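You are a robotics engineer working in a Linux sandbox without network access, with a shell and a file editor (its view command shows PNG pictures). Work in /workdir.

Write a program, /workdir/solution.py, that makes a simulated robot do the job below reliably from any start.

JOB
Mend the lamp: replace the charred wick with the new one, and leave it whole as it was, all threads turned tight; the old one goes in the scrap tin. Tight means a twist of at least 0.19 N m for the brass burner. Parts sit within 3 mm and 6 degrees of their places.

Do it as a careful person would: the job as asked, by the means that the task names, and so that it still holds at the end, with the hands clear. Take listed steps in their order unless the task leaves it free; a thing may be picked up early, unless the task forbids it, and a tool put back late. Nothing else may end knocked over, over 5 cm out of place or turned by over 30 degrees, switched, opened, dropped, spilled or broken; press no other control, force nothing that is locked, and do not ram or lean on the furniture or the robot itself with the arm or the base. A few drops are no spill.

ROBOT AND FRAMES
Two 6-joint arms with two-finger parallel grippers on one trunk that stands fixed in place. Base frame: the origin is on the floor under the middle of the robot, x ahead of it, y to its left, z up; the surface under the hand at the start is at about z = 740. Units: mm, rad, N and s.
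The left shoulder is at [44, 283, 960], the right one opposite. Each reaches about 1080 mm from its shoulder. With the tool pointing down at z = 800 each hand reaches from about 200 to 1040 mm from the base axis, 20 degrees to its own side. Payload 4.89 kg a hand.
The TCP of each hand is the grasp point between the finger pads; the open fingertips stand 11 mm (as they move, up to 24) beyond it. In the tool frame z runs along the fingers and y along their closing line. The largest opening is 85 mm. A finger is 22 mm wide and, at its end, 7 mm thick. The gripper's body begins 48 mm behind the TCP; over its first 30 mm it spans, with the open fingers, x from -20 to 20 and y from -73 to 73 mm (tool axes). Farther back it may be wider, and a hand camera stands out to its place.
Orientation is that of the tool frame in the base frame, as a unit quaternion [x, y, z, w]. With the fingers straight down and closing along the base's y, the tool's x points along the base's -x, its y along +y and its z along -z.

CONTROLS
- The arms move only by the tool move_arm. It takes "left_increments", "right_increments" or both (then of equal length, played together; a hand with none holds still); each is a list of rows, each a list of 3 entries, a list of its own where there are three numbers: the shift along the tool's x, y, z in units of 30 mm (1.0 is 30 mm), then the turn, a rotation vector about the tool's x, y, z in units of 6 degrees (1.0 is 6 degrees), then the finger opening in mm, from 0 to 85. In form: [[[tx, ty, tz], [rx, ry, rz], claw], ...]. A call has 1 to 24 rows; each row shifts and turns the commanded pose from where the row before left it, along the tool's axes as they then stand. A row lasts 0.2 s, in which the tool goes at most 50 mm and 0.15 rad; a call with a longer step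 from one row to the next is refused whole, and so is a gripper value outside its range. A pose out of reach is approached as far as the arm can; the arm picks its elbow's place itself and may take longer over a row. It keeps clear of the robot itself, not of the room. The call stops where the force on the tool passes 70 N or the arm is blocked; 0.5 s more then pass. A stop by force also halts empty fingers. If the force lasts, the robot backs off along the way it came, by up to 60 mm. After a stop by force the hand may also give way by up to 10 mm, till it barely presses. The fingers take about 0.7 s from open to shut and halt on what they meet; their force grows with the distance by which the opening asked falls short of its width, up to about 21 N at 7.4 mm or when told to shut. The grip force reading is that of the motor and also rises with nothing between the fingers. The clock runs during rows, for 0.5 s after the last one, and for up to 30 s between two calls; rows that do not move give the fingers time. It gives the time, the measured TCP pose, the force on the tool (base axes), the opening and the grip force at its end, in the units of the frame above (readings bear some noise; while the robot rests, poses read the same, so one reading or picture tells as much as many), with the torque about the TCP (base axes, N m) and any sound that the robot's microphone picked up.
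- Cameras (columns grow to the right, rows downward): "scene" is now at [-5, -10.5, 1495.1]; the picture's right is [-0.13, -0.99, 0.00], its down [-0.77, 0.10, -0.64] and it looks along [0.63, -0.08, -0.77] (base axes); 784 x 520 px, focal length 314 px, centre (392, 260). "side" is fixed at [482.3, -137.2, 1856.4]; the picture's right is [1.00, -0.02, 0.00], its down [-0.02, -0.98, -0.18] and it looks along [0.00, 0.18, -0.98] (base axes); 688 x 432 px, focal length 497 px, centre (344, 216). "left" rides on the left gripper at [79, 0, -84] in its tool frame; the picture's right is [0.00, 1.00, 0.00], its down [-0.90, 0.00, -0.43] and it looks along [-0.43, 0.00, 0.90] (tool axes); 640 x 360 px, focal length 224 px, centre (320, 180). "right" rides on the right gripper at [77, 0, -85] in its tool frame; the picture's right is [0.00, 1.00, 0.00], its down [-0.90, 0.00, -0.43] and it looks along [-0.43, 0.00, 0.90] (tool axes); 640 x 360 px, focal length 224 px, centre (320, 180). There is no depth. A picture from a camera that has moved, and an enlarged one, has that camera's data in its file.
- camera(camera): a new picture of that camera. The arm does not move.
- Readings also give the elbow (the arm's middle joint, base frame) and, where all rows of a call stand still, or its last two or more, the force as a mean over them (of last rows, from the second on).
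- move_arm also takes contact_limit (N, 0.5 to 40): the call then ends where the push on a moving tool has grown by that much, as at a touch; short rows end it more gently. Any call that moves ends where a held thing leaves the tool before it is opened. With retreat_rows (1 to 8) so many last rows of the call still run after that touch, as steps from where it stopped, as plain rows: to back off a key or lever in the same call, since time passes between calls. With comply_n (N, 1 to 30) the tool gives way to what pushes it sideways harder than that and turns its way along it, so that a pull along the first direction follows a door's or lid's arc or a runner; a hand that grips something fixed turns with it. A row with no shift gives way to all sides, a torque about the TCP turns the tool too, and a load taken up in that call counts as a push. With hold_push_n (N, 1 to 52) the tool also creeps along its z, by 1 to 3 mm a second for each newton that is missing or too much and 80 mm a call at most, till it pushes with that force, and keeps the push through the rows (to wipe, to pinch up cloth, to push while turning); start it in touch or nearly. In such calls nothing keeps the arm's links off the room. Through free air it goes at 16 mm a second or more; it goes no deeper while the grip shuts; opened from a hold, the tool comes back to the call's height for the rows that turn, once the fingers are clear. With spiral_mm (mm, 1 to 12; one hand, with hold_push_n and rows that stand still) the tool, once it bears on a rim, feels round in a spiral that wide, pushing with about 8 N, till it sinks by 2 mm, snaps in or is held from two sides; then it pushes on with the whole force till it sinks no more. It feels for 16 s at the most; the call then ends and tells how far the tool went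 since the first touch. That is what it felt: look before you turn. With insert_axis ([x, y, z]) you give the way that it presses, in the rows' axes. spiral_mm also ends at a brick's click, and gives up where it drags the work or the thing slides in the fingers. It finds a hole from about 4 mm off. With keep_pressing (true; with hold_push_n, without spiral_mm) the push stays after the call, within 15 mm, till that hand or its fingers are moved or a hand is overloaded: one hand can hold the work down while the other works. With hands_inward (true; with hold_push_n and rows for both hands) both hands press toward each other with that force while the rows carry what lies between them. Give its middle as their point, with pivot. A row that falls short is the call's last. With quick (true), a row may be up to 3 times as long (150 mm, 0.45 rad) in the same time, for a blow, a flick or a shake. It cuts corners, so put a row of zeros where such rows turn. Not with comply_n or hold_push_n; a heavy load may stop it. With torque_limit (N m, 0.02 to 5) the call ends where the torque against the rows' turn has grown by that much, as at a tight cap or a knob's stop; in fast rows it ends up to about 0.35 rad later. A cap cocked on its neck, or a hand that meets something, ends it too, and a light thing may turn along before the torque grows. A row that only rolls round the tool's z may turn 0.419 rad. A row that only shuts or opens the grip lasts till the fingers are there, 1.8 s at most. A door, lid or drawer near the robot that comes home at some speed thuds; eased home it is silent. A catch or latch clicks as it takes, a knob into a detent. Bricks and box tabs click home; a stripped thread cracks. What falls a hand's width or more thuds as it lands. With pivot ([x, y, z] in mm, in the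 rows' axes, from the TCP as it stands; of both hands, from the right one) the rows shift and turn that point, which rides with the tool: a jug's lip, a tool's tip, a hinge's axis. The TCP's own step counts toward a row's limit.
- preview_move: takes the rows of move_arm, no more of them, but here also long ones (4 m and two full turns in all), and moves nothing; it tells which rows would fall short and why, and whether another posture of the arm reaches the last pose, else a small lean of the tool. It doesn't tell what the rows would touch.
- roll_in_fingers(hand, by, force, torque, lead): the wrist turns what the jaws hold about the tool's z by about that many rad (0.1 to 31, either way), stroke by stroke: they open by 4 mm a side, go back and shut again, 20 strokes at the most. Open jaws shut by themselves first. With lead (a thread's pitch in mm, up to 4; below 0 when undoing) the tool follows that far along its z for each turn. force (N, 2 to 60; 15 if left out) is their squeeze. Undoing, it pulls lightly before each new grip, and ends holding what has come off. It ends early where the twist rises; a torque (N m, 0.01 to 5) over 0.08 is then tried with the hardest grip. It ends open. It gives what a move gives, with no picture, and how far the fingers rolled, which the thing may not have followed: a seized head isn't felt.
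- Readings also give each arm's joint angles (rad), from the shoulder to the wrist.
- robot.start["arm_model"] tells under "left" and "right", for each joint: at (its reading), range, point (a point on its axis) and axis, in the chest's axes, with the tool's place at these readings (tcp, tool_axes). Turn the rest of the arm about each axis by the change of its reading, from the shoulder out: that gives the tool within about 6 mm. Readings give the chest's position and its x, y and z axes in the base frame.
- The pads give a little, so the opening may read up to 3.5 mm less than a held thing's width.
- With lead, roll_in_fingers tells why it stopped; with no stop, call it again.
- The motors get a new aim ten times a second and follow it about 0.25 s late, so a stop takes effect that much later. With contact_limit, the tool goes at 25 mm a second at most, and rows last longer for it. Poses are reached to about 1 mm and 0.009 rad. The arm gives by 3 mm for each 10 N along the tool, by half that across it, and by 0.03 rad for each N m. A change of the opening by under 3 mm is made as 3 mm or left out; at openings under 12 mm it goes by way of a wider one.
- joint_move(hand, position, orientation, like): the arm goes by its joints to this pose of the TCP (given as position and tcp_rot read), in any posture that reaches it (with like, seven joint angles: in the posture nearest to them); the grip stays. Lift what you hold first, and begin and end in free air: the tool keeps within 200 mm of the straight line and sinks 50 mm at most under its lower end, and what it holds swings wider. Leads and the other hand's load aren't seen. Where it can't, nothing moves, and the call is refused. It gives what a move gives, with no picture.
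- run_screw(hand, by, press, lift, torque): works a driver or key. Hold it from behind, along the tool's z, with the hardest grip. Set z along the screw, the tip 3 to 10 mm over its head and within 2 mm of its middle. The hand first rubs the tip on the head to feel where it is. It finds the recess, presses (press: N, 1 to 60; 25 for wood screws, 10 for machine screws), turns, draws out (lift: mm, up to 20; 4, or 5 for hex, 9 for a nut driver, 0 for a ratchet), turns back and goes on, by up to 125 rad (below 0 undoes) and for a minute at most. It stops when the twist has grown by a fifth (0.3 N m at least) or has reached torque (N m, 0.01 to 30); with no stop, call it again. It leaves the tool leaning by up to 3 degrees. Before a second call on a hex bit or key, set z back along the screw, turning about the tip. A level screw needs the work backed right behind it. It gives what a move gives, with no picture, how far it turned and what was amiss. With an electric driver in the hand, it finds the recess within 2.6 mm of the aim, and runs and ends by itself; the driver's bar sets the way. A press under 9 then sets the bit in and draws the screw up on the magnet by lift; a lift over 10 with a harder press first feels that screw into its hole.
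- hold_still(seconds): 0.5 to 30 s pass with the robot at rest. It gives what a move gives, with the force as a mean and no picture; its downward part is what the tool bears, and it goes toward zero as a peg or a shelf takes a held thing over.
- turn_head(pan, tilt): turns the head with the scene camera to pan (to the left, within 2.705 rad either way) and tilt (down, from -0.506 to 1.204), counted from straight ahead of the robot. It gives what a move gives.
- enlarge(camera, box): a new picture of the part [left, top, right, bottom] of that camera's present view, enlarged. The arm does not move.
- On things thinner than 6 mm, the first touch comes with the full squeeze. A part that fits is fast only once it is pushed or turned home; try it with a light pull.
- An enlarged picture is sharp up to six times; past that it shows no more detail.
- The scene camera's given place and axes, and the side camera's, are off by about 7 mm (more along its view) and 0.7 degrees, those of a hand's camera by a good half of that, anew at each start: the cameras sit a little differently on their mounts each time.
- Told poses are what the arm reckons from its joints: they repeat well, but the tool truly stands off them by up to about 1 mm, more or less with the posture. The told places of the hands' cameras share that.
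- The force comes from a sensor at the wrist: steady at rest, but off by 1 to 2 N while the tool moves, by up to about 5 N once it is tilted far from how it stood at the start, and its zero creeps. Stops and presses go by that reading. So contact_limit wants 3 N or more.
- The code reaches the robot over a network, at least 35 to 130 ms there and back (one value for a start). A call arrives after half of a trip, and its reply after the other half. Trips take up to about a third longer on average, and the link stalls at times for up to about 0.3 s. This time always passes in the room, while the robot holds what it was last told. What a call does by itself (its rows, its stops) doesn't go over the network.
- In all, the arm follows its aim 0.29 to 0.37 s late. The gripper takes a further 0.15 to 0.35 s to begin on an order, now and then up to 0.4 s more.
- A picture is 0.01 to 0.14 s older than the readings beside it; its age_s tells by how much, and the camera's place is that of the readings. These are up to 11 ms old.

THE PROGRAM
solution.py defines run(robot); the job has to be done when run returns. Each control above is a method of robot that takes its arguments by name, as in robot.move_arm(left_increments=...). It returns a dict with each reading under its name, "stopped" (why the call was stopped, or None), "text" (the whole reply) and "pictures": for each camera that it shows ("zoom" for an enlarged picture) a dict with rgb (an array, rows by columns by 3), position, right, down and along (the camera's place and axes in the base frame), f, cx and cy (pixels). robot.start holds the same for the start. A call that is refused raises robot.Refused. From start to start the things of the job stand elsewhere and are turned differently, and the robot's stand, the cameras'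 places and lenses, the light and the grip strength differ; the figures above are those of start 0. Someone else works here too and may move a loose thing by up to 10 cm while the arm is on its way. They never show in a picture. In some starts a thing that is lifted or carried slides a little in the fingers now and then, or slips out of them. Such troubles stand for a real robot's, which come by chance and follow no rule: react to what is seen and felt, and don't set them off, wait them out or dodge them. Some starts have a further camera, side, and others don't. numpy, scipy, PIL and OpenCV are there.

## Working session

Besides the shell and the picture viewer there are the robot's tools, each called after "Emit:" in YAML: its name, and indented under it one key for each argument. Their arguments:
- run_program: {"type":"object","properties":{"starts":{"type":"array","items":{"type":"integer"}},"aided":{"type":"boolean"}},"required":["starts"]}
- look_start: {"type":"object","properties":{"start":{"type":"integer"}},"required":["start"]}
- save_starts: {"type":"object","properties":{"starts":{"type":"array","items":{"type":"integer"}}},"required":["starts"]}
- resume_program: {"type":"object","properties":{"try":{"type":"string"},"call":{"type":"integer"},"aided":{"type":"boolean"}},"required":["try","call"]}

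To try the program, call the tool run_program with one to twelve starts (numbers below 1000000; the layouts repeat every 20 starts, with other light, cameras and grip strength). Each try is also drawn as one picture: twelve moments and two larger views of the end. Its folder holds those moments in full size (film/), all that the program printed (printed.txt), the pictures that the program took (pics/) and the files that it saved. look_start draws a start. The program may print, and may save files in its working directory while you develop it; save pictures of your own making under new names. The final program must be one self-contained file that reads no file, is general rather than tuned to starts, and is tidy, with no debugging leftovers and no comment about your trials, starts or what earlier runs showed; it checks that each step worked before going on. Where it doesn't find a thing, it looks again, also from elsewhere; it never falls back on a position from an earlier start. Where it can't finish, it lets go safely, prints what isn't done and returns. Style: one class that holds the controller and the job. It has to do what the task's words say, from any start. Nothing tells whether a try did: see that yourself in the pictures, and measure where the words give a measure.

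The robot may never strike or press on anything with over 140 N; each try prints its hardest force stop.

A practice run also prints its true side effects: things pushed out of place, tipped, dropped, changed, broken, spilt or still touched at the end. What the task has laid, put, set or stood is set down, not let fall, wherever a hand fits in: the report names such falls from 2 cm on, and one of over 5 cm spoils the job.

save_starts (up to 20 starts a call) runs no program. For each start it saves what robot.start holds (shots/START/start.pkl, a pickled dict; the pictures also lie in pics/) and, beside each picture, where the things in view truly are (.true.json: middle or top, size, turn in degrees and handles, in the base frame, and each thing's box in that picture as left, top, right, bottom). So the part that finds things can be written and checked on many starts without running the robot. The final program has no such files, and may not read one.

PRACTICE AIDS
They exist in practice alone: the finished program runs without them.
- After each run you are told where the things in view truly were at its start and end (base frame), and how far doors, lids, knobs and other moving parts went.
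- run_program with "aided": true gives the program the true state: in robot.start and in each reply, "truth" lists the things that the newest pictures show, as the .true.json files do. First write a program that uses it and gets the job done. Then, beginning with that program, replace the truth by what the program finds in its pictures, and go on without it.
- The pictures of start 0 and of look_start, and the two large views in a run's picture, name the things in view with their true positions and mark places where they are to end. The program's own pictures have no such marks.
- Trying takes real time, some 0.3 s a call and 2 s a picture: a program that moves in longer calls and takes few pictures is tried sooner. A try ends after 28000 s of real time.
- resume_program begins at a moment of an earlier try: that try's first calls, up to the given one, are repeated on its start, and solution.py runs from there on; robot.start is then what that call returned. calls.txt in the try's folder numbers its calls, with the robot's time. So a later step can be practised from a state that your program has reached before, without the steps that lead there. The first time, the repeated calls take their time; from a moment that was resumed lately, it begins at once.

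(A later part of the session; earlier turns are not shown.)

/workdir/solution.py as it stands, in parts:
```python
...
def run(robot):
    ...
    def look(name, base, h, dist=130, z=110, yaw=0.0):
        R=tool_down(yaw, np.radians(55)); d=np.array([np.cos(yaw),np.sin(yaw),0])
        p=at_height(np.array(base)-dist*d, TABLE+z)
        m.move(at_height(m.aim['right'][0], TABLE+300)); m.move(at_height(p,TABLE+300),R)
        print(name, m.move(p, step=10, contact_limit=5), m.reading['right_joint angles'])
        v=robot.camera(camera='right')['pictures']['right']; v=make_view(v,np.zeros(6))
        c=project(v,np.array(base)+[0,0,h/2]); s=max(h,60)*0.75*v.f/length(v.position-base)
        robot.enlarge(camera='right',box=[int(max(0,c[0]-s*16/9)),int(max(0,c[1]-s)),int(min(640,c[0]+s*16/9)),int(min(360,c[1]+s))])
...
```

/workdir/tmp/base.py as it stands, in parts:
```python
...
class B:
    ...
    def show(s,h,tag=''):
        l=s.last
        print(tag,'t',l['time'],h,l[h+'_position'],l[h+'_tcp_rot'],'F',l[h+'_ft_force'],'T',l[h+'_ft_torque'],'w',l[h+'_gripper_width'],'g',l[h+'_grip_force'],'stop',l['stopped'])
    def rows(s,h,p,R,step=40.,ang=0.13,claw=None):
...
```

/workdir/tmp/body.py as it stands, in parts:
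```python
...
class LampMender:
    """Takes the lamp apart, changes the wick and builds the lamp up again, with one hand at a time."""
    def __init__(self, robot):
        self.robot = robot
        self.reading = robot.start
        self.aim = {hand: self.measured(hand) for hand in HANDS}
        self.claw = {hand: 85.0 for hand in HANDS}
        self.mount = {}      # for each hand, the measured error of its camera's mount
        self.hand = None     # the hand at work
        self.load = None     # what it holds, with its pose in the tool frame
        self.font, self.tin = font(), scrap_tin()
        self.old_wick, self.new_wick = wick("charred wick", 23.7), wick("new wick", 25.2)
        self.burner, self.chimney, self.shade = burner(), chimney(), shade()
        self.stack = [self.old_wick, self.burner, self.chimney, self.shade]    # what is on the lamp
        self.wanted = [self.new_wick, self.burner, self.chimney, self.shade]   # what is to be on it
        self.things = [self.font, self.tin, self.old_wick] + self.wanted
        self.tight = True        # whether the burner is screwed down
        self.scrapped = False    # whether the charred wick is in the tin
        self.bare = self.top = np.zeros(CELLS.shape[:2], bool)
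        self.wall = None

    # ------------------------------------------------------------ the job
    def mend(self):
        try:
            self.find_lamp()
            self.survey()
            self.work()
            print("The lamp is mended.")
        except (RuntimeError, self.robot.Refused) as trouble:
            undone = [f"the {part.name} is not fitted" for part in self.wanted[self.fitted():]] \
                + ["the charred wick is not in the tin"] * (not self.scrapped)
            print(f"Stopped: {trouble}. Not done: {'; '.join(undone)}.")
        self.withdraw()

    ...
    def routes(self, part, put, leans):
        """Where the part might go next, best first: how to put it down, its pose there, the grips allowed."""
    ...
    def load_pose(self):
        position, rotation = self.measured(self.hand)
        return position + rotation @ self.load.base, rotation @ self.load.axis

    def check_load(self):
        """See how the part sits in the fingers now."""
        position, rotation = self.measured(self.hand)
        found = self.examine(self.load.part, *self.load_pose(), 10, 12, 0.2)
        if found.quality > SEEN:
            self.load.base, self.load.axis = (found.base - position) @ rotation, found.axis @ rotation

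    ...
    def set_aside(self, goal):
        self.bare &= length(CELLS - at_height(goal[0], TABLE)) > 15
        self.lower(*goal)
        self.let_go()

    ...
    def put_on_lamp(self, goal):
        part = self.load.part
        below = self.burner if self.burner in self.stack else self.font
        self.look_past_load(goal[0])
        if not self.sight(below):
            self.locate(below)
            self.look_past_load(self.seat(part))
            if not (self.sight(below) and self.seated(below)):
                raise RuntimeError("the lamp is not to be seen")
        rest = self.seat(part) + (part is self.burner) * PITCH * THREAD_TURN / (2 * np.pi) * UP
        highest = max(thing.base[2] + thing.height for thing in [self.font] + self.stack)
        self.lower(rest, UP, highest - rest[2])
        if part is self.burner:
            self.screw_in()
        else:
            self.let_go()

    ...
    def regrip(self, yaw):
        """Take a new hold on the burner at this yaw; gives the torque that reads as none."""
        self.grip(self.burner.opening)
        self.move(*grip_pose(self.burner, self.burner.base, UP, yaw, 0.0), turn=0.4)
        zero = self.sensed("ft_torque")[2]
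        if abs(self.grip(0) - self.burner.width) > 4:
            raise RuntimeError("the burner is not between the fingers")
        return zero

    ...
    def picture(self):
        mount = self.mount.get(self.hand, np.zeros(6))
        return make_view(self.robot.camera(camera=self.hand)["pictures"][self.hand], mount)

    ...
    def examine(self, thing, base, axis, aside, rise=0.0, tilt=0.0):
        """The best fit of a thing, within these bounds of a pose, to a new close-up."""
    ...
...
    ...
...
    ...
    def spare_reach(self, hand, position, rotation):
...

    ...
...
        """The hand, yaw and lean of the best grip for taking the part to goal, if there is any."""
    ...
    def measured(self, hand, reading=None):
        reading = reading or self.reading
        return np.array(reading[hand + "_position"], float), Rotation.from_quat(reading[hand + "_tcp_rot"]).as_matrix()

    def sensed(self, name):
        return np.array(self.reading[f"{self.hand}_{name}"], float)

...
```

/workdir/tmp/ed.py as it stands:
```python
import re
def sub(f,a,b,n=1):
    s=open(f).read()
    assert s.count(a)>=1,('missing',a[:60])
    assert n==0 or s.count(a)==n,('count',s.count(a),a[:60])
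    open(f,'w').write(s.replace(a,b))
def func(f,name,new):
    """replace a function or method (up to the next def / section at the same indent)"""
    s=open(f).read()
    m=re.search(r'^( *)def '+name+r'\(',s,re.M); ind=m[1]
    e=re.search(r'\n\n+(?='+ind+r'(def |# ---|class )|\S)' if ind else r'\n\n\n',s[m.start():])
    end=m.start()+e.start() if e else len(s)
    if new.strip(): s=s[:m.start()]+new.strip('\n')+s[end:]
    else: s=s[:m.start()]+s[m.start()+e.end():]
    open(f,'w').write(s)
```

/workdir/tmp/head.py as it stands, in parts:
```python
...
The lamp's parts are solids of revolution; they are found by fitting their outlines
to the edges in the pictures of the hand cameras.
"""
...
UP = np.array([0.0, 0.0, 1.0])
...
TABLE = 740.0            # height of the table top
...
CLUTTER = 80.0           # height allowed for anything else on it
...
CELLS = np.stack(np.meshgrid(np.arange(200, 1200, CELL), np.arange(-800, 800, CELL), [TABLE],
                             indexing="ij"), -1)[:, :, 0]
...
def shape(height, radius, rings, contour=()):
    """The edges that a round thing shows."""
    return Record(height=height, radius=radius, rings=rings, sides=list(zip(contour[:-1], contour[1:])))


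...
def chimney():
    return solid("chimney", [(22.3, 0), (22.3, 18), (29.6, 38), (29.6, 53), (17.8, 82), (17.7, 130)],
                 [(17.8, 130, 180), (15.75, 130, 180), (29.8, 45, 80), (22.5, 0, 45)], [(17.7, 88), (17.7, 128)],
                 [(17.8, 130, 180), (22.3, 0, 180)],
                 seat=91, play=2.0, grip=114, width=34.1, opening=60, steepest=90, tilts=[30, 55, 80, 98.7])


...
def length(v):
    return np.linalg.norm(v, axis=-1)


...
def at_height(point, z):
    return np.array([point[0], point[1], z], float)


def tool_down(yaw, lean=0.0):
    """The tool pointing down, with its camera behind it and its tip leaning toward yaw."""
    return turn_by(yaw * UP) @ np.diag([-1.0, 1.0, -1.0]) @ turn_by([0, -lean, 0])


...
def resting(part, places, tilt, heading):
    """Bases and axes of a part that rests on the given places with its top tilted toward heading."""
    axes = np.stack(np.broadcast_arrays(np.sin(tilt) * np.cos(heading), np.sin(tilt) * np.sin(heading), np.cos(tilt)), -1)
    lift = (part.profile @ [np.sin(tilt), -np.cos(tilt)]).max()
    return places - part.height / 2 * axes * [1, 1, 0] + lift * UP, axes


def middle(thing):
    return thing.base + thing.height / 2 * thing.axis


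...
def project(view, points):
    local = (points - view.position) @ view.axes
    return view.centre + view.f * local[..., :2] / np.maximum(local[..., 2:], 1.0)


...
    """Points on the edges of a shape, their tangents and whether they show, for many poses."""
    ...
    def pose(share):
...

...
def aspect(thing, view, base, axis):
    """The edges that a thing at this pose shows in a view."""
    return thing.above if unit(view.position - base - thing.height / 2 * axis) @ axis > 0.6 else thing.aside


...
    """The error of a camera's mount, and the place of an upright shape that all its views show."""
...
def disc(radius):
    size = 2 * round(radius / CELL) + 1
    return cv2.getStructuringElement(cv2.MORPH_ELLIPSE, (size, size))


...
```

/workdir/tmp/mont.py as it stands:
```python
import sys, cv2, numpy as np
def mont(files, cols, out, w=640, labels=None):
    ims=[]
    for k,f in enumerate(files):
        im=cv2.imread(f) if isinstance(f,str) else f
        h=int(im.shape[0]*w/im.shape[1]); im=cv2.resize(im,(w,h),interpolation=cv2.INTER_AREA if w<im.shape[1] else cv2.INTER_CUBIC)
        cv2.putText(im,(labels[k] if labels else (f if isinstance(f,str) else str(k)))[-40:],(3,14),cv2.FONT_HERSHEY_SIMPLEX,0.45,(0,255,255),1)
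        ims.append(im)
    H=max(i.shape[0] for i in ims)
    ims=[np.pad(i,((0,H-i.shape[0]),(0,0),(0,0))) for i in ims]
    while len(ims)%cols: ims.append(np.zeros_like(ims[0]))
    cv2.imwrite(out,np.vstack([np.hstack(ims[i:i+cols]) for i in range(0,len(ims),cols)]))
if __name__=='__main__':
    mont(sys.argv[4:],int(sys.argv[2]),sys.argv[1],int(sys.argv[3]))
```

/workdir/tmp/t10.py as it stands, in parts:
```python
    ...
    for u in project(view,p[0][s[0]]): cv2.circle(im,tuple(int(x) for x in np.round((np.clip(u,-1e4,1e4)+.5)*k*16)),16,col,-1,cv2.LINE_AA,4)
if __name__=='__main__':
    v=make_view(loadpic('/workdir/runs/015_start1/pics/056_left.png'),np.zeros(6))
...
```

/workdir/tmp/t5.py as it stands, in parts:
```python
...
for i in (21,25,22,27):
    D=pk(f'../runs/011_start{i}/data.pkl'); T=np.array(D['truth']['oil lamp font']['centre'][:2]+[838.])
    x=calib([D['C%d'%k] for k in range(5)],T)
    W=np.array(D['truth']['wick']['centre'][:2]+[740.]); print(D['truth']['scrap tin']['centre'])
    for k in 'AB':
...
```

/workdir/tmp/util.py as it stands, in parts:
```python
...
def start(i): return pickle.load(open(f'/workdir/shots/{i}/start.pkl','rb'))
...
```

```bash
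                self.use(min(HANDS, key=lambda hand: length(place - self.shoulder(hand))))
                self.travel(self.within_reach(place + 320 * UP, tool_down(0.0)), tool_down(0.0))
                if self.sight(self.shade, 50) and self.calibrate():
                    return
            views = []
            for hand, side in HANDS.items():
                self.use(hand)
                self.travel(np.array([500.0 + 120 * attempt, side * 150, TABLE + 390]), tool_down(0.0))
                views.append(self.picture())
        raise RuntimeError("the lamp is not to be seen")

    def calibrate(self):
        """Measure how the working hand's camera sits, by looking at the lamp's top from five sides."""
        part = [thing for thing in [self.font] + self.stack if self.seated(thing)][-1]
        rim = shape(part.height, 30, part.above.rings[:2])
        top = part.base + part.height * UP
        level = max(self.travel_height(), top[2] + 75)
        views = []
        for yaw, offset in ((-1.4, (0, 0, 10)), (0, (0, 0, 10)), (1.4, (0, 0, 10)), (0, (0, 70, 0)), (0, (-60, 0, 70))):
            self.travel(self.within_reach(at_height(top, level) + offset, tool_down(yaw)), tool_down(yaw))
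            views.append(self.close_up(rim, part.base, UP, 16))
        result = fit_mount(rim, views, part.base)
        if result:
            self.mount[self.hand] = result[0]
            self.note(part, result[1])
        return bool(result)

    def views_round(self, centre, lookouts):
        """Pictures from places round centre, given as so far back, to the hand's own side and over the table."""
        facing = tool_down(0.0)
        for back, aside, height in lookouts:
            position = at_height(centre, TABLE) + [-back, HANDS[self.hand] * aside, height]
            position[2] = max(position[2], self.travel_height(self.load.part if self.load else None))
            self.travel(self.within_reach(position, facing), facing)
            yield self.picture()

    def survey(self):
        """Look over the table from several sides, to map its bare top and find the new wick and the tin."""
        missing = [self.new_wick, self.tin]
        lookouts = [(60, 170, 390), (70, -130, 390), (170, 20, 390), (0, 290, 390), (0, -280, 390)]
        for count, view in enumerate(self.views_round(self.font.base, lookouts), 1):
            self.map_table(bare_table(view, self.font.base))
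            missing = [thing for thing in missing if not self.search(thing, view, self.top, [0.0])]
            if count > 1 and not missing:
                return
        raise RuntimeError("cannot find the " + " or the ".join(thing.name for thing in missing))

    def locate(self, thing):
        """Look for a thing from several sides, round where it was last, in whatever pose it may be."""
        lookouts = [(0, 0, 290), (50, 140, 320), (50, -140, 320), (130, 0, 390), (60, 300, 390), (60, -300, 390)]
        centre = at_height(middle(thing), TABLE)
        for count, view in enumerate(self.views_round(centre, lookouts)):
            region = self.top & (length(CELLS - centre) < 280 + 100 * count)
            if self.search(thing, view, region, [0.0, *thing.tilts]):
                return
        raise RuntimeError(f"cannot find the {thing.name}")

    def search(self, thing, view, region, tilts):
        """Look closely at the poses that look most like the thing in a wide view; tells whether it was found."""
        carried = self.load.part if self.load else None
        lamp = [self.font] + self.stack
        others = [other for other in self.things if other.base is not None and other not in (thing, carried, self.tin)
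                  and not (self.seated(thing) and other in lamp)]
        hide(view, others)
        if thing is self.tin:
            places = CELLS[::2, ::2][region[::2, ::2]]
            values = tin_score(thing, view, places, 4)[0]
            return any(self.accept(thing, self.examine(thing, places[k], UP, 10)) for k in peaks(places, values, 30, 3))
        poses = [pose for tilt in tilts for pose in guesses(thing, view, CELLS[region], tilt)]
        if thing in self.stack:
            poses += guesses(thing, view, CELLS[region] + thing.seat * UP, 0.0)
        poses.sort(key=lambda pose: -pose.quality)
        fits = []
        if len(tilts) > 1 and length((thing.base - self.font.base)[:2]) < 130:
            fits.append(self.examine(thing, self.seat(thing) + 12 * UP, UP, 18, 14, 0.3))
        for pose in poses[:4]:
            if max((found.quality for found in fits), default=0) < 0.6:
                freedom = (10, 0.25) if len(tilts) > 1 else ()
                fits.append(self.examine(thing, pose.base, pose.axis, 10, *freedom))
        return self.accept(thing, max(fits, key=lambda found: found.quality))

    def map_table(self, bare):
        """Take the table's outline from its bare cells; the leaflets stand along its far side."""
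        self.bare = self.bare | bare
        corners = np.argwhere(self.bare)[:, ::-1].astype(np.int32)
        if len(corners) < 100:
            raise RuntimeError("cannot make out the table top")
        hull = cv2.convexHull(corners)
        self.top = cv2.fillConvexPoly(np.zeros(bare.shape, np.uint8), hull, 1) > 0
        yaws = np.radians(np.arange(-70, 70, 0.5))
        normals = np.c_[np.cos(yaws), np.sin(yaws), 0 * yaws]
        depths = CELLS[hull[:, 0, 1], hull[:, 0, 0]] @ normals.T
        best = np.ptp(depths, axis=0).argmin()
        self.wall = Record(yaw=yaws[best], normal=normals[best], depth=depths[:, best].max())
        self.clutter = CELLS[::4, ::4][(cv2.erode(np.uint8(self.top & ~self.bare), disc(8)) > 0)[::4, ::4]]

    # ------------------------------------------------------------ planning

    def shoulder(self, hand):
        return np.add(self.robot.start["chest position"], self.robot.start["arm_model"][hand]["point"][0])

    def wrist(self, hand, position, rotation):
        """At this pose of the tool: the two ends of the wrist's offset, and how far the hand is rolled."""
        shoulder, centre = self.shoulder(hand), position - TOOL_LENGTH * rotation[:, 2]
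        x, y, _ = centre - shoulder
        heading = np.arctan2(y, x) + HANDS[hand] * np.arcsin(min(WRIST_OFFSET / np.hypot(x, y), 1))
        across = np.array([-np.sin(heading), np.cos(heading), 0.0])
        link = np.cross(rotation[:, 2], across)
        roll = np.arctan2(link @ rotation[:, 1], -link @ rotation[:, 0]) if length(link) > 0.3 else np.pi
        joint = centre - WRIST_LINK * unit(link)
        return joint, joint + HANDS[hand] * WRIST_OFFSET * across, roll

    def spare_reach(self, hand, position, rotation):
        """How much further the arm could stretch or fold at this pose; below 0 where it can't take it."""
        _, forearm_end, roll = self.wrist(hand, position, rotation)
        span = length(forearm_end - self.shoulder(hand))
        return min(ARM_SPAN - span, span - ARM_FOLD) if abs(roll) < 2.8 else -1.0

    def within_reach(self, position, rotation):
        """The position, drawn toward the middle of the working arm's reach as far as is needed."""
        easy = at_height(self.shoulder(self.hand) + [520, -120 * HANDS[self.hand], 0], position[2])
        for _ in range(50):
            if self.spare_reach(self.hand, position, rotation) > 8:
                break
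            position = position + 10 * unit(easy - position)
        return position

    def wall_gap(self, points):
        return self.wall.depth - points @ self.wall.normal

    def obstacles(self, part, place):
        """What stands on the table, but for the part and what is under it at place, as columns."""
        known = [thing for thing in self.things if thing.base is not None and thing is not part]
        return np.vstack([np.c_[self.clutter[:, :2], np.tile([12, TABLE + CLUTTER], (len(self.clutter), 1))]] + [
            columns(thing) for thing in known if length((thing.base - place)[:2]) > (75 if thing is self.tin else 30)])

    def clearance(self, hand, position, rotation, obstacles):
        """The least gap between the hand and wrist at this pose and the obstacles, the leaflets or the table."""
        centres = np.vstack([position + HAND_BODY[:, :3] @ rotation.T, *self.wrist(hand, position, rotation)[:2]])
        radii = np.r_[HAND_BODY[:, 3], 60, 60][:, None]
        aside = np.c_[length(centres[:, None, :2] - obstacles[:, :2]) - obstacles[:, 2], self.wall_gap(centres), 0 * radii]
        above = centres[:, 2:] - np.r_[obstacles[:, 3], TABLE + BACKDROP, TABLE + 8]
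        return (np.hypot(np.maximum(aside, 0), np.maximum(above, 0)) - radii).min()

    def grip_costs(self, hand, part, base, axis, lean):
        """The yaws at which a part at this pose might be held, and how awkward each is; infinite if impossible."""
        heading = np.arctan2(axis[1], axis[0])
        yaws = self.wall.yaw + YAWS if abs(axis[2]) > 0.95 else np.array([heading, heading - np.copysign(np.pi, heading)])
        obstacles, costs = self.obstacles(part, base + part.height / 2 * axis), []
        for yaw in yaws:
            position, rotation = grip_pose(part, base, axis, yaw, lean)
            level = max(position[2] + HOVER, self.travel_height(part, rotation))
            spare = min(self.spare_reach(hand, p, rotation) for p in (position, at_height(position, level)))
            gap = self.clearance(hand, position, rotation, obstacles) if spare > 5 else -np.inf
            cost = max(0, 20 - gap) / 3 + max(0, 20 - spare) / 5 + abs(yaw - self.wall.yaw) \
                + 12 * np.arccos(np.clip(-rotation[2, 2], -1, 1)) ** 1.5
            costs.append(cost if gap > -10 and rotation[2, 2] < -0.15 else np.inf)
        return yaws, np.array(costs)

    def plan(self, part, goal, leans):
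        """The hand, yaw and lean of the best grip for taking the part to goal, if there is any."""
        best, least = None, np.inf
        for hand in HANDS:
            for lean in leans:
                yaws, here = self.grip_costs(hand, part, part.base, part.axis, lean)
                if here.min() < least:
                    later, there = self.grip_costs(hand, part, *goal, lean)
                    costs = here[:, None] + there + np.abs(yaws[:, None] - later) \
                        + (hand != self.hand) + 4 * (hand not in self.mount)
                    if costs.min() < least:
                        best, least = (hand, yaws[costs.min(1).argmin()], lean), costs.min()
        return best

    def parking_spot(self, part, hands):
        """A bare place for the part: near the lamp, clear of all else and in easy reach of these hands."""
        room = cv2.distanceTransform(np.uint8(self.bare), cv2.DIST_L2, 5) * CELL - part.radius
        way = (CELLS - self.font.base)[..., :2]
        cost = 0.15 * length(way) + np.maximum(0, 35 - room) * 2 + np.maximum(0, 70 + part.radius - self.wall_gap(CELLS))
        for thing in self.things:
            if thing is not part and thing not in self.stack:
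                offset = (middle(thing) - self.font.base)[:2]
                both = thing.radius + part.radius + thing.height / 2 * length(thing.axis[:2])
                gap = length(way - offset) - both
                room, cost = np.minimum(room, gap - 10), cost + np.maximum(0, 125 - min(thing.radius, part.radius) - gap)
                if thing is not self.font:
                    share = np.clip(way @ offset / np.maximum(length(way) ** 2, 1), 0, 1)
                    cost += 0.5 * np.maximum(0, both - length(share[..., None] * way - offset))
        for hand in hands:
            cost += 3 * np.maximum(0, length(CELLS[..., :2] - self.shoulder(hand)[:2]) - 790)
        if room.max() <= 12:
            raise RuntimeError(f"there is no room to set the {part.name} down")
        return CELLS[room > 12][cost[room > 12].argmin()]

    # ------------------------------------------------------------ moving

    def measured(self, hand, reading=None):
        reading = reading or self.reading
        return np.array(reading[hand + "_position"], float), Rotation.from_quat(reading[hand + "_tcp_rot"]).as_matrix()

    def sensed(self, name):
        return np.array(self.reading[f"{self.hand}_{name}"], float)

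    def move(self, position=None, rotation=None, claw=None, step=45.0, turn=0.14, rest=1, **limits):
        """Move the working hand in a straight line; tells whether it got there unstopped."""
        hand = self.hand
        start = self.aim[hand]
        goal = (start[0] if position is None else position, start[1] if rotation is None else rotation)
        if claw is not None:
            self.claw[hand] = float(claw)
        path = waypoints(start, goal, min(step, 28.0) if self.load else step, turn) + [goal] * rest
        rows = [[(r0.T @ (p1 - p0) / 30).tolist(), (np.degrees(turn_of(r0.T @ r1)) / 6).tolist(), self.claw[hand]]
                for (p0, r0), (p1, r1) in zip(path, path[1:])]
        for k in range(0, len(rows), 24):
            self.reading = self.robot.move_arm(**{hand + "_increments": rows[k:k + 24]}, **limits)
            if self.reading["stopped"]:
                break
        position, rotation = self.measured(hand)
        off, twist = position - goal[0], turn_of(goal[1].T @ rotation)
        arrived = not self.reading["stopped"] and length(off) < 4 and length(twist) < 0.04
        trim = 0.3 if rest else 0.0
        self.aim[hand] = (goal[0] + trim * off, goal[1] @ turn_by(trim * twist)) if arrived else (position, rotation)
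        if self.load:
            self.check_grip()
        return arrived

    def check_grip(self):
        """Raise if the part has left the fingers, and remember where that was."""
        part = self.load.part
        if "left the tool" in (self.reading["stopped"] or "") or abs(self.sensed("gripper_width") - part.width) > 4:
            part.base, part.axis = self.load_pose()
            self.load = None
            raise RuntimeError(f"the {part.name} slipped out of the fingers")

    def grip(self, claw):
        self.move(claw=claw, rest=0)
        return float(self.sensed("gripper_width"))

    def travel_height(self, part=None, *rotations):
        """The TCP's height at which the hand, turned so, and the part that it holds pass over everything."""
        tops = [columns(thing)[:, 3].max() for thing in self.things if thing is not part and thing.base is not None]
        depths = [(HAND_BODY[:, 3] - HAND_BODY[:, :3] @ rotation[2]).max() for rotation in rotations]
        return max(tops) + 18 + max([part.grip if part else FINGERTIP] + depths)

    def travel(self, position, rotation, claw=None):
        """Go to a pose over the top of everything on the table."""
        here, facing = self.aim[self.hand]
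        level = self.travel_height(self.load.part if self.load else None, facing, rotation)
        legs = [(at_height(here, level), None, None)] if here[2] < level - 2 else []
        if position[2] < level - 2:
            legs.append((at_height(position, level), rotation, claw))
        if not (all(self.move(*leg, rest=0) for leg in legs) and self.move(position, rotation, claw)):
            raise RuntimeError("the arm was stopped on its way")

    def use(self, hand):
        """Make this the working hand, with the other one drawn back out of its way."""
        if hand != self.hand:
            self.hand = next(other for other in HANDS if other != hand)
            self.travel(at_height(self.shoulder(self.hand) + [330, 30 * HANDS[self.hand], 0], TABLE + 400), tool_down(0.0))
            self.hand = hand
        if self.mount and hand not in self.mount and not self.calibrate():
            raise RuntimeError(f"the {hand} hand's camera does not see the lamp")


def run(robot):
    LampMender(robot).mend()
E
```

```text
13:from scipy.spatial.transform import Rotation
268:def outline(form, bases, axes, eye, count):
275:    for radius, level, arc in form.rings:
279:    for (r0, z0), (r1, z1) in form.sides:
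280:        n = max(2, int(count * np.hypot(r1 - r0, z1 - z0) / (4 * form.radius)))
306:def score(form, view, bases, axes, tolerance, count=24):
309:        agreement(view, *outline(form, bases[k:k + 3000], axes[k:k + 3000], view.position, count), tolerance)
313:def match_edges(form, view, base, axis, reach):
315:    points, tangents, shown = (x[0] for x in outline(form, base[None], axis[None], view.position, 72))
334:def misfit(form, view, base, axis, edges):
336:    points = outline(form, base[None], axis[None], view.position, 72)[0][0]
341:def posed(form, base, axis, changes):
345:    return base + changes[:, :3] + form.height * (axis - axes), axes
348:def fit(form, view, base, axis, aside, rise=0.0, tilt=0.0):
351:    lever = np.array([1, 1, 1] + [max(form.height, form.radius) / 2] * 2)
356:    changes = np.vstack([np.zeros(5), random.uniform(-1, 1, (int(count) + 200, 5)) * spread])
358:        best = changes[np.argsort(-score(form, view, *posed(form, base, axis, changes), step))[:24]]
367:        return [x[0] for x in posed(form, base, axis, share[None] * spread)]
371:        edges = match_edges(form, view, *pose(share), reach)
372:        share = least_squares(lambda s: np.r_[misfit(form, view, *pose(s), edges) / 0.15, s],
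375:    return Record(base=base, axis=axis, quality=score(form, view, base[None], axis, 0.3, 72)[0])
389:    spots = random.choice(places, count) + random.uniform(-0.5, 0.5, (count, 3)) * [CELL, CELL, 0]
390:    bases, axes = resting(thing, spots, tilt, random.uniform(-np.pi, np.pi, count))
415:def fit_mount(form, views, base):
417:    fits = [fit(form, view, base, UP, 14, 10) for view in views]
424:        edges = [match_edges(form, view, place, UP, reach) for view, place in zip(views, bases)]
429:                misfit(form, remount(view, x[:6]), place, UP, e) / 0.15 for view, e in zip(views, edges)])
```

```bash
cd /workdir/tmp; python - <<'E'
from ed import *
f='body.py'
sub(f,'''        self.bare &= length(CELLS - at_height(goal[0], TABLE)) > 15
''','')
sub(f,'''        if self.load:
            try:
''','''        if self.load:
            self.bare = self.bare & (length(CELLS - at_height(self.load_pose()[0], TABLE)) > 30)
            try:
''')
sub(f,'''        self.clutter = CELLS[::4, ::4][(cv2.erode(np.uint8(self.top & ~self.bare), disc(8)) > 0)[::4, ::4]]
''','''
    def map_clutter(self):
        """Whatever is on the table away from the things of the job counts as columns of a fixed height."""
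        cells = CELLS[::4, ::4][(cv2.erode(np.uint8(self.top & ~self.bare), disc(8)) > 0)[::4, ::4]]
        for thing in (self.font, self.tin, self.new_wick):
            cells = cells[length(cells - thing.base) > thing.radius + 75]
        self.clutter = np.c_[cells[:, :2], np.tile([12, TABLE + CLUTTER], (len(cells), 1))]
''')
sub(f,'''            if count > 1 and not missing:
                return
''','''            if count > 1 and not missing:
                return self.map_clutter()
''')
sub(f,'''        self.wall = None
''','''        self.wall = self.clutter = None
''')
sub(f,'''np.vstack([np.c_[self.clutter[:, :2], np.tile([12, TABLE + CLUTTER], (len(self.clutter), 1))]] + [''','''np.vstack([self.clutter[length(self.clutter[:, :2] - place[:2]) > 60]] + [''')
sub(f,'''                freedom = (10, 0.25) if len(tilts) > 1 else ()
                fits.append(self.examine(thing, pose.base, pose.axis, 10, *freedom))
''','''                freedom = (10, 0.25) if pose.axis[2] < 1 else ()
                fits.append(self.examine(thing, pose.base, pose.axis, 10, *freedom))
''')
sub('head.py','''def fit_mount(form''','''def fit_mount(form''')
E
cat > debug.py <<'E'


# ======================= development logging (not part of the final program)
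import time as _time, traceback as _tb, sys as _sys
_INJECT = 0.0
_LOG = open('log.txt', 'w')
_T = {}
_FITS = []
_NAMES = {'font': 'oil lamp font', 'new wick': 'wick', 'charred wick': 'charred wick', 'burner': 'brass burner',
          'chimney': 'glass chimney', 'shade': 'milk glass shade', 'tin': 'scrap tin'}
_ST = Record(t=0.0, pics=0, calls=0, me=None, drop=None, load=None, drops={}, view=None)
def _fmt(x):
    if isinstance(x, np.ndarray): return np.round(x, 1 if np.abs(x).max() > 1.001 else 2).tolist()
    if isinstance(x, (float, np.floating)): return round(float(x), 2)
    if isinstance(x, (tuple, list)): return [_fmt(y) for y in x]
    return getattr(x, 'name', getattr(x, '__name__', x))
def _log(*a):
    print('%6.1f c%d' % (_ST.t, _ST.calls), *[_fmt(x) for x in a], file=_LOG, flush=True)
class _Spy:
    def __init__(s, r):
        s.r = r; s.start = r.start; s.Refused = r.Refused; s.seen(r.start)
        s.rng = np.random.default_rng(int(np.abs(r.start['pictures']['left']['rgb']).sum()))
    def seen(s, res):
        if 'time' in res: _ST.t = res['time']
        for t in res.get('truth', []) or []:
            if 'centre' in t and t['name'] in _NAMES.values():
                o = _T.get(t['name']); me = _ST.me
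                held = me and me.load and _NAMES[me.load.part.name] == t['name']
                if o and not held and not o['held'] and (length(np.subtract(o['centre'], t['centre'])) > 5 or abs(o['tilt'] - t['tilt']) > 3):
                    _log('   MOVED', t['name'], o['centre'], '->', t['centre'], 'tilt', t['tilt'], 'since c%d' % o['at'])
                _T[t['name']] = dict(t, at=_ST.calls, held=held)
        if _ST.me and _ST.me.load and _NAMES[_ST.me.load.part.name] in _T: _T[_NAMES[_ST.me.load.part.name]]['held'] = True
    def inject(s, kw):
        me = _ST.me
        if not (_INJECT and me and me.load): return
        if me.load is not _ST.load:
            _ST.load = me.load; n = me.load.part.name
            _ST.drop = s.rng.uniform(20, 420) if s.rng.random() < _INJECT and _ST.drops.get(n, 0) < 2 and sum(_ST.drops.values()) < 7 else None
        if _ST.drop is None: return
        rows = kw[me.hand + '_increments']
        for k, r in enumerate(rows):
            _ST.drop -= 30 * length(np.array(r[0]))
            if _ST.drop < 0:
                kw[me.hand + '_increments'] = (rows[:k] + [[a, b, 85.0] for a, b, _ in rows[k:k + 3]] + [[[0, 0, 0], [0, 0, 0], 85.0]] * 2)[-24:] if k < 20 else rows
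                if k < 20:
                    _ST.drop = None; n = me.load.part.name; _ST.drops[n] = _ST.drops.get(n, 0) + 1; _log('   INJECT', n)
                return
    def __getattr__(s, name):
        def call(**kw):
            _ST.calls += 1
            if name == 'move_arm': s.inject(kw)
            res = getattr(s.r, name)(**kw); s.seen(res)
            if res.get('pictures'): _ST.pics += 1
            if res.get('stopped'):
                h = _ST.me.hand
                _log('   STOP', res['stopped'].replace('the force on the tool changed by as much as was asked', 'touch').replace('stopped in ', '')[:110], np.array(res[h + '_position']), 'F', np.array(res[h + '_ft_force']), 'Tz', res[h + '_ft_torque'][2], 'w', res[h + '_gripper_width'])
            if 'thud' in res.get('text', '') or 'crack' in res.get('text', ''): _log('   SOUND', [l for l in res['text'].split('\n') if 'thud' in l or 'crack' in l][0][:80])
            return res
        return call
def _truth(name):
    t = _T.get(_NAMES.get(name))
    return t if t and t['at'] == _ST.calls else None
_close_up, _examine = LampMender.close_up, LampMender.examine
def _cu(self, *a):
    _ST.view = _close_up(self, *a); return _ST.view
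def _ex(self, thing, base, axis, *spread):
    f = _examine(self, thing, base, axis, *spread); view = _ST.view
    t = _truth(thing.name); c = f.base + f.axis * thing.height / 2
    _log('   fit', thing.name, 'p%d' % _ST.pics, spread, 'q', f.quality, 'c', c, 'd', f.base - base, 'tilt', np.degrees(np.arccos(np.clip(f.axis[2], -1, 1))),
         *(('ERR', c - t['centre'], 'ttilt', t['tilt']) if t else ()))
    _FITS.append(dict(name=thing.name, pic=_ST.pics, call=_ST.calls, base=base, axis=axis, spread=spread, found=vars(f), truth=t,
                      position=view.position, axes=view.axes, held=bool(self.load), by=_sys._getframe(1).f_code.co_name))
    if thing is not self.tin:
        im = (view.image[:, :, ::-1] ** 1.5 * 255).astype(np.uint8).copy()
        p, _, s = outline(aspect(thing, view, f.base, f.axis), f.base[None], f.axis[None], view.position, 36)
        for u in project(view, p[0][s[0]]): cv2.circle(im, tuple(int(x) for x in np.round(np.clip(u, -1e4, 1e4) * 16)), 20, (0, 0, 255), -1, cv2.LINE_AA, 4)
        cv2.putText(im, '%s %.2f' % (thing.name, f.quality), (4, im.shape[0] - 8), 0, 0.9, (0, 255, 0), 2)
        cv2.imwrite('fit_%03d.jpg' % _ST.pics, im)
    return f
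LampMender.close_up, LampMender.examine = _cu, _ex
def _wrap(name):
    inner = getattr(LampMender, name)
    def outer(self, *a, **k):
        _ST.me = self
        args = [x for x in a if not hasattr(x, 'image') and not (isinstance(x, np.ndarray) and x.size > 3)]
        if name == 'withdraw' and self.hand: self.picture(); self.robot.camera(camera='scene'); _log('     T', {k: (v['centre'], v['tilt']) for k, v in _T.items() if k in _NAMES.values()})
        if name not in _QUIET: _log('>', name, *args)
        try: r = inner(self, *a, **k)
        except RuntimeError as e:
            if name in ('bring', 'recover'): _log('  RAISE', str(e))
            raise
        if name in _SHOW: _log('  <', name, *(args if name in _QUIET else ()), '=', r)
        if name == 'roll': _log('     Tz', self.sensed('ft_torque')[2], 'F', self.sensed('ft_force'), 'w', float(self.sensed('gripper_width')), 'z', self.measured(self.hand)[0][2])
        if name == 'locate': _log('  FOUND', a[0].name, middle(a[0]), 'axis', a[0].axis, 'truth', *[_T.get(_NAMES[a[0].name], {}).get(k) for k in ('centre', 'tilt')], 'stack', len(self.stack))
        if name == 'map_table': _log('     wall', np.degrees(self.wall.yaw), self.wall.depth)
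        if name == 'calibrate': _log('     mount', self.mount.get(self.hand, np.zeros(6))[:3], np.degrees(self.mount.get(self.hand, np.zeros(6))[3:]))
        if name == 'lower': _log('     at', self.measured(self.hand)[0], 'F', self.sensed('ft_force'))
        if name == 'move' and not r and not self.reading['stopped']: _log('   SHORT', self.measured(self.hand)[0], 'for', a[0] if a else None, self.reading[self.hand + '_joint angles'])
        return r
    setattr(LampMender, name, outer)
_QUIET = {'roll', 'grip', 'sight', 'plan', 'parking_spot', 'map_table', 'move', 'use', 'stroke'}
_SHOW = {'roll', 'grip', 'plan', 'calibrate', 'stroke'}
for _n in _QUIET | _SHOW | {'bring', 'pick', 'lower', 'locate', 'survey', 'find_lamp', 'check_load', 'let_go', 'unscrew', 'screw_in', 'withdraw', 'recover'}:
    if hasattr(LampMender, _n): _wrap(_n)
def run(robot):
    t0 = _time.time()
    try:
        LampMender(_Spy(robot)).mend()
    except Exception:
        _tb.print_exc(file=_LOG); print(_tb.format_exc()[-600:])
    _LOG.flush()
    import pickle; pickle.dump(_FITS, open('fits.pkl', 'wb'))
    print('real %.0f s, cpu %.0f s, robot %.0f s, pics %d, calls %d' % (_time.time() - t0, _time.process_time(), _ST.t, _ST.pics, _ST.calls))
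E
cat > build.sh <<'E'
#!/bin/bash
cd /workdir/tmp
if [ "$1" = final ]; then cat head.py body.py > ../solution.py; else cat head.py body.py debug.py | sed "s/^_INJECT = 0.0/_INJECT = ${1:-0.0}/" > ../solution.py; fi
python -m py_compile ../solution.py && rm -rf ../__pycache__ && wc -l ../solution.py
E
cat > brief.py <<'E'
import sys,glob,re,pickle,numpy as np
for d in sorted(glob.glob('/workdir/runs/%s_*'%sys.argv[1]),key=lambda s:int(s.split('start')[1])):
    out=[]; last=''
    for l in open(d+'/log.txt'):
        l=l.strip(); m=re.search(r'fit (.*?) p(\d+) \[10, 12, 0.2\] q ([-\d.]+) c \[.*?\] d (\[.*?\]) tilt ([\d.]+)',l)
        if m:
            if np.linalg.norm(eval(m[4]))>3 or float(m[3])<0.35: out.append('%s slide %s p%s q%s %s %s'%(l.split()[1],m[1],m[2],m[3],m[4],m[5]))
        elif 'INJECT' in l: last='inj'
        elif 'RAISE' in l and 'slipped' in l:
            if last!='inj': out.append(l.split()[1]+' REAL SLIP')
            last=''
        elif any(k in l for k in('MOVED','RAISE','FOUND','SHORT','Error')) or ('STOP' in l and 'touch' not in l and 'torque grew' not in l and 'left the tool' not in l):
            out.append(re.sub(r'\.\d(?=[,\]])','',re.sub(r'\s+',' ',l)).split(' ',1)[1][:140])
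    print('==',d.split('/')[-1],[x for x in open(d+'/printed.txt').read().strip().split('\n') if not x.startswith('Setback')][0][:110])
    for o in out[:int(sys.argv[2]) if len(sys.argv)>2 else 8]: print('   ',o)
E
cat > t11.py <<'E'
# offline check of the planner
from util import *
import time
src=open('head.py').read()+open('body.py').read(); exec(src)
m=LampMender(Record(start=start(0),Refused=Exception)); m.hand='right'; m.mount['right']=np.zeros(6)
for p,R in (([540,-60,900.],tool_down(0.5)),([520,127,840.],tool_down(-0.1,np.radians(55))),([342,-232,850.],tool_down(0,np.radians(55)))):
    p=np.array(p); print(m.wrist('right',p,R), m.spare_reach('right',p,R))
m.wall=Record(yaw=0,normal=np.array([1.,0,0]),depth=785); m.clutter=np.zeros((0,4))
m.bare=m.top=(CELLS[...,0]>405)&(CELLS[...,0]<785)&(CELLS[...,1]>-480)&(CELLS[...,1]<350)
for t in [m.font]+m.stack: t.base=np.array([540,-62,740.+t.seat])
m.tin.base=np.array([676,-242,740.]); m.new_wick.base=np.array([459,134,740.])
for part in (m.chimney,m.shade,m.new_wick,m.old_wick):
    save=part.base; m.stack=[p for p in m.stack if p is not part]
    for place in ([600,100,740.],[720,60,740.],[450,-230,740.]):
        out=[]; t0=time.time()
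        for h in range(0,360,45):
            part.base,part.axis=resting(part,np.array(place),part.tilts[-1],np.radians(h+5))
            leans=np.radians(np.arange(-part.steepest, part.steepest + 1, 7.5)); r='none'
            for put,goal,ls in m.routes(part,m.put_in_tin if part is m.old_wick else m.set_aside,leans):
                g=m.plan(part,goal,ls)
                if g: r='%s%d/%d%s'%(g[0][0],np.degrees(g[1]),np.degrees(g[2]),'' if goal[1] is UP else 'L'); break
            out.append(r)
        print(part.name,place[:2],out,round((time.time()-t0)/8,1))
    part.base,part.axis=save,UP
E
python t11.py
```

```text
(array([ 449.11561369, -101.71364674, 1142.        ]), array([ 502.09194505, -217.13681736, 1142.        ]), np.float64(-0.0697077086562596)) 297.7717646717697
(array([274.66720041,  82.02392784, 919.70552288]), array([376.63369755,   6.31505478, 919.70552288]), np.float64(0.764862646059738)) 284.48725705369384
(array([  88.88254225, -261.05822088,  910.42493178]), array([ 148.30858502, -373.29700847,  910.42493178]), np.float64(0.29483524555474194)) -108.5121697600513
chimney [600, 100] ['r5/90L', 'l50/67', 'l95/52', 'r-40/-59', 'r4/-52', 'l-130/75', 'l-85/75', 'r-40/67'] 0.3
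chimney [720, 60] ['none', 'none', 'l95/37', 'r-40/-59', 'l4/-59', 'l-130/75', 'none', 'none'] 0.2
chimney [450, -230] ['r5/52', 'r50/75', 'r-84/-59', 'r-40/-59', 'l4/-59', 'l49/-67', 'r-85/52', 'r-40/52'] 0.2
shade [600, 100] ['none', 'l-130/-75', 'l95/59', 'r140/59', 'r4/-75', 'l-130/90L', 'l-85/90L', 'l-40/90L'] 0.2
shade [720, 60] ['none', 'none', 'l95/52', 'r140/59', 'l4/-75', 'l-130/90L', 'none', 'none'] 0.2
shade [450, -230] ['r5/59', 'l50/90L', 'r-84/-67', 'r140/59', 'l4/-75', 'l49/-90L', 'r-85/59', 'r-40/59'] 0.2
new wick [600, 100] ['r-175/-67', 'l50/45', 'r-84/-59', 'r-40/-52', 'l4/-52', 'r49/-90L', 'r-85/82L', 'r140/-59'] 0.4
new wick [720, 60] ['r5/90L', 'r50/90L', 'l-84/-45', 'r-40/-52', 'l4/-52', 'l49/-67', 'l94/-112L', 'r-40/90L'] 0.3
new wick [450, -230] ['r5/37', 'r50/82L', 'r-84/-52', 'r-40/-52', 'l4/-52', 'l49/-52', 'r-85/37', 'r-40/37'] 0.4
charred wick [600, 100] ['r5/90L', 'r50/90L', 'r95/82L', 'r140/97L', 'r-175/97L', 'l-130/105L', 'r-85/97L', 'r-40/90L'] 0.1
charred wick [720, 60] ['r5/97L', 'r50/97L', 'r-84/-75L', 'r-40/-90L', 'r4/-90L', 'r-130/82L', 'l-85/112L', 'r-40/97L'] 0.1
charred wick [450, -230] ['r5/90L', 'r50/90L', 'r95/90L', 'r140/90L', 'l-175/105L', 'r-130/90L', 'r-85/90L', 'r-40/90L'] 0.1
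```

```bash
cd /workdir/tmp; sed -i 's/opening=60, steepest=90/opening=60, steepest=120/' head.py; ./build.sh 0.0
```

```text
1286 ../solution.py
```

Emit:
run_program:
  starts: [1,4,5,7,13,16]
  aided: true

```text
start 1: the program ran to its end; ended at 425 s after 240 calls; force stops 0; side effects: none; picture: runs/017_start1/film.png
truly, at the start (base frame, mm): oil lamp font middle [754.0, 270.0, 797.0], turned -81.0 degrees; wick middle [866.0, 409.0, 755.0], turned 35.0 degrees; glass chimney middle [754.0, 270.0, 896.0], turned -81.0 degrees; milk glass shade middle [754.0, 270.0, 890.0], turned -81.0 degrees; brass burner middle [754.0, 270.0, 842.0], turned -81.0 degrees; scrap tin top [727.0, 39.0, 744.0], turned 169.0 degrees
truly, at the end (base frame, mm): oil lamp font middle [755.0, 270.0, 797.0], turned -83.0 degrees; wick middle [755.0, 269.0, 842.0], turned 31.0 degrees; glass chimney middle [755.0, 271.0, 896.0], turned -81.0 degrees; milk glass shade middle [754.0, 271.0, 891.0], turned -75.0 degrees; brass burner middle [755.0, 270.0, 843.0], turned 101.0 degrees; charred wick middle [727.0, 39.0, 759.0], turned -78.0 degrees; scrap tin top [727.0, 39.0, 744.0], turned 169.0 degrees; lamp leaflet middle [1024.0, 359.0, 873.0], turned -90.0 degrees; scrap tin middle [727.0, 39.0, 751.0], turned 169.0 degrees
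Setback: the shade slipped out of the fingers.
The lamp is mended.
real 686 s, cpu 41 s, robot 425 s, pics 69, calls 240

start 4: the program ran to its end; ended at 330 s after 206 calls; force stops 0; side effects: none; picture: runs/017_start4/film.png
truly, at the start (base frame, mm): oil lamp font middle [804.0, 82.0, 797.0], turned -45.0 degrees; wick middle [601.0, -14.0, 755.0], turned -121.0 degrees; glass chimney middle [804.0, 82.0, 896.0], turned -45.0 degrees; milk glass shade middle [804.0, 82.0, 890.0], turned -45.0 degrees; brass burner middle [804.0, 82.0, 842.0], turned -45.0 degrees; scrap tin top [729.0, -89.0, 744.0], turned 13.0 degrees; scrap tin middle [729.0, -89.0, 751.0], turned 13.0 degrees
truly, at the end (base frame, mm): oil lamp font middle [804.0, 83.0, 797.0], turned -45.0 degrees; wick middle [804.0, 82.0, 842.0], turned -120.0 degrees; glass chimney middle [804.0, 82.0, 896.0], turned -43.0 degrees; milk glass shade middle [805.0, 83.0, 891.0], turned -45.0 degrees; brass burner middle [804.0, 83.0, 843.0], turned 125.0 degrees; charred wick middle [728.0, -89.0, 759.0], turned -44.0 degrees; scrap tin top [729.0, -89.0, 744.0], turned 13.0 degrees; lamp leaflet middle [1024.0, 209.0, 873.0], turned -90.0 degrees; scrap tin middle [729.0, -89.0, 751.0], turned 13.0 degrees
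The lamp is mended.
real 539 s, cpu 20 s, robot 330 s, pics 57, calls 206

start 5: the program ran to its end; ended at 356 s after 216 calls; force stops 0; side effects: none; picture: runs/017_start5/film.png
truly, at the start (base frame, mm): oil lamp font middle [655.0, 243.0, 797.0], turned -135.0 degrees; wick middle [739.0, 355.0, 755.0], turned -106.0 degrees; glass chimney middle [655.0, 243.0, 896.0], turned -135.0 degrees; milk glass shade middle [655.0, 243.0, 890.0], turned -135.0 degrees; brass burner middle [655.0, 243.0, 842.0], turned -135.0 degrees; scrap tin top [703.0, -97.0, 744.0], turned -108.0 degrees
truly, at the end (base frame, mm): oil lamp font middle [654.0, 244.0, 797.0], turned -136.0 degrees; wick middle [654.0, 244.0, 842.0], turned -109.0 degrees; glass chimney middle [654.0, 244.0, 896.0], turned -136.0 degrees; milk glass shade middle [654.0, 244.0, 891.0], turned -135.0 degrees; brass burner middle [654.0, 244.0, 843.0], turned 35.0 degrees; charred wick middle [701.0, -96.0, 759.0], turned -136.0 degrees; scrap tin top [703.0, -97.0, 744.0], turned -108.0 degrees; lamp leaflet middle [958.0, 311.0, 873.0], turned -90.0 degrees; brass stem middle [595.0, -430.0, 762.0], turned -90.0 degrees; ruby bead middle [595.0, -497.0, 754.0], turned -90.0 degrees
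Setback: the new wick is not where it was.
The lamp is mended.
real 546 s, cpu 24 s, robot 356 s, pics 61, calls 216

start 7: the program ran to its end; ended at 159 s after 102 calls; force stops 0; side effects: none; picture: runs/017_start7/film.png
truly, at the start (base frame, mm): oil lamp font middle [828.0, 86.0, 797.0], turned -40.0 degrees; wick middle [656.0, -28.0, 755.0], turned 109.0 degrees; glass chimney middle [828.0, 86.0, 896.0], turned -40.0 degrees; milk glass shade middle [828.0, 86.0, 890.0], turned -40.0 degrees; brass burner middle [828.0, 86.0, 842.0], turned -40.0 degrees; scrap tin top [877.0, -103.0, 744.0], turned -138.0 degrees
truly, at the end (base frame, mm): oil lamp font middle [828.0, 86.0, 797.0], turned -40.0 degrees; wick middle [656.0, -28.0, 755.0], turned 109.0 degrees; glass chimney middle [609.0, 120.0, 805.0], turned -40.0 degrees; milk glass shade middle [684.0, 204.0, 792.0], turned -40.0 degrees; brass burner middle [828.0, 86.0, 842.0], turned -40.0 degrees; charred wick middle [828.0, 86.0, 842.0], turned -40.0 degrees; scrap tin top [877.0, -103.0, 744.0], turned -138.0 degrees; lamp leaflet middle [930.0, 306.0, 873.0], turned -45.0 degrees; scrap tin middle [877.0, -103.0, 751.0], turned -138.0 degrees
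Setback: no hand can get at the burner.
Setback: no hand can get at the burner.
Setback: no hand can get at the burner.
Setback: no hand can get at the burner.
Setback: no hand can get at the burner.
Setback: no hand can get at the burner.
Setback: no hand can get at the burner.
Setback: no hand can get at the burner.
Setback: no hand can get at the burner.
Setback: no hand can get at the burner.
Setback: no hand can get at the burner.
Setback: no hand can get at the burner.
Stopped: no hand can get at the burner. Not done: the new wick is not fitted; the burner is not fitted; the chimney is not fitted; the shade is not fitted; the charred wick is not in the tin.
real 271 s, cpu 61 s, robot 159 s, pics 46, calls 102

start 13: the program ran to its end; ended at 370 s after 217 calls; force stops 0; side effects: none; picture: runs/017_start13/film.png
truly, at the start (base frame, mm): oil lamp font middle [718.0, 61.0, 797.0], turned -77.0 degrees; wick middle [779.0, -126.0, 755.0], turned -150.0 degrees; glass chimney middle [718.0, 61.0, 896.0], turned -77.0 degrees; milk glass shade middle [718.0, 61.0, 890.0], turned -77.0 degrees; brass burner middle [718.0, 61.0, 842.0], turned -77.0 degrees; scrap tin top [816.0, -299.0, 744.0], turned -77.0 degrees; scrap tin middle [816.0, -299.0, 751.0], turned -77.0 degrees
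truly, at the end (base frame, mm): oil lamp font middle [717.0, 61.0, 797.0], turned -78.0 degrees; wick middle [717.0, 61.0, 842.0], turned -154.0 degrees; glass chimney middle [717.0, 61.0, 896.0], turned -77.0 degrees; milk glass shade middle [717.0, 61.0, 891.0], turned -76.0 degrees; brass burner middle [717.0, 61.0, 843.0], turned 92.0 degrees; charred wick middle [815.0, -299.0, 759.0], turned -75.0 degrees; scrap tin top [816.0, -299.0, 744.0], turned -77.0 degrees; lamp leaflet middle [1024.0, 209.0, 873.0], turned -90.0 degrees
The lamp is mended.
real 585 s, cpu 21 s, robot 370 s, pics 62, calls 217

start 16: the program ran to its end; ended at 385 s after 217 calls; force stops 0; side effects: none; picture: runs/017_start16/film.png
truly, at the start (base frame, mm): oil lamp font middle [765.0, -78.0, 797.0], turned -39.0 degrees; wick middle [708.0, 194.0, 755.0], turned -130.0 degrees; glass chimney middle [765.0, -78.0, 896.0], turned -39.0 degrees; milk glass shade middle [765.0, -78.0, 890.0], turned -39.0 degrees; brass burner middle [765.0, -78.0, 842.0], turned -39.0 degrees; scrap tin top [711.0, -249.0, 744.0], turned -85.0 degrees; scrap tin middle [711.0, -249.0, 751.0], turned -85.0 degrees; brass stem middle [645.0, -530.0, 762.0], turned -90.0 degrees; scrolled arm middle [783.0, -557.0, 781.0], turned 0.0 degrees; scrolled arm middle [783.0, -599.0, 781.0], turned 0.0 degrees; ruby bead middle [645.0, -597.0, 754.0], turned -90.0 degrees; scrolled arm middle [783.0, -641.0, 781.0], turned 0.0 degrees; slotted rail middle [777.0, -620.0, 757.0], turned -90.0 degrees; scrolled arm middle [783.0, -683.0, 781.0], turned 0.0 degrees
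truly, at the end (base frame, mm): oil lamp font middle [764.0, -79.0, 797.0], turned -37.0 degrees; wick middle [764.0, -79.0, 842.0], turned -130.0 degrees; glass chimney middle [764.0, -79.0, 896.0], turned -38.0 degrees; milk glass shade middle [763.0, -80.0, 891.0], turned -39.0 degrees; brass burner middle [764.0, -79.0, 843.0], turned 139.0 degrees; charred wick middle [711.0, -246.0, 759.0], turned -38.0 degrees; scrap tin top [711.0, -249.0, 744.0], turned -85.0 degrees; scrap tin middle [711.0, -249.0, 751.0], turned -85.0 degrees; tree leaflet middle [1026.0, -219.0, 873.0], turned 90.0 degrees
Setback: the burner is not where it was.
The lamp is mended.
real 593 s, cpu 24 s, robot 385 s, pics 61, calls 217
```

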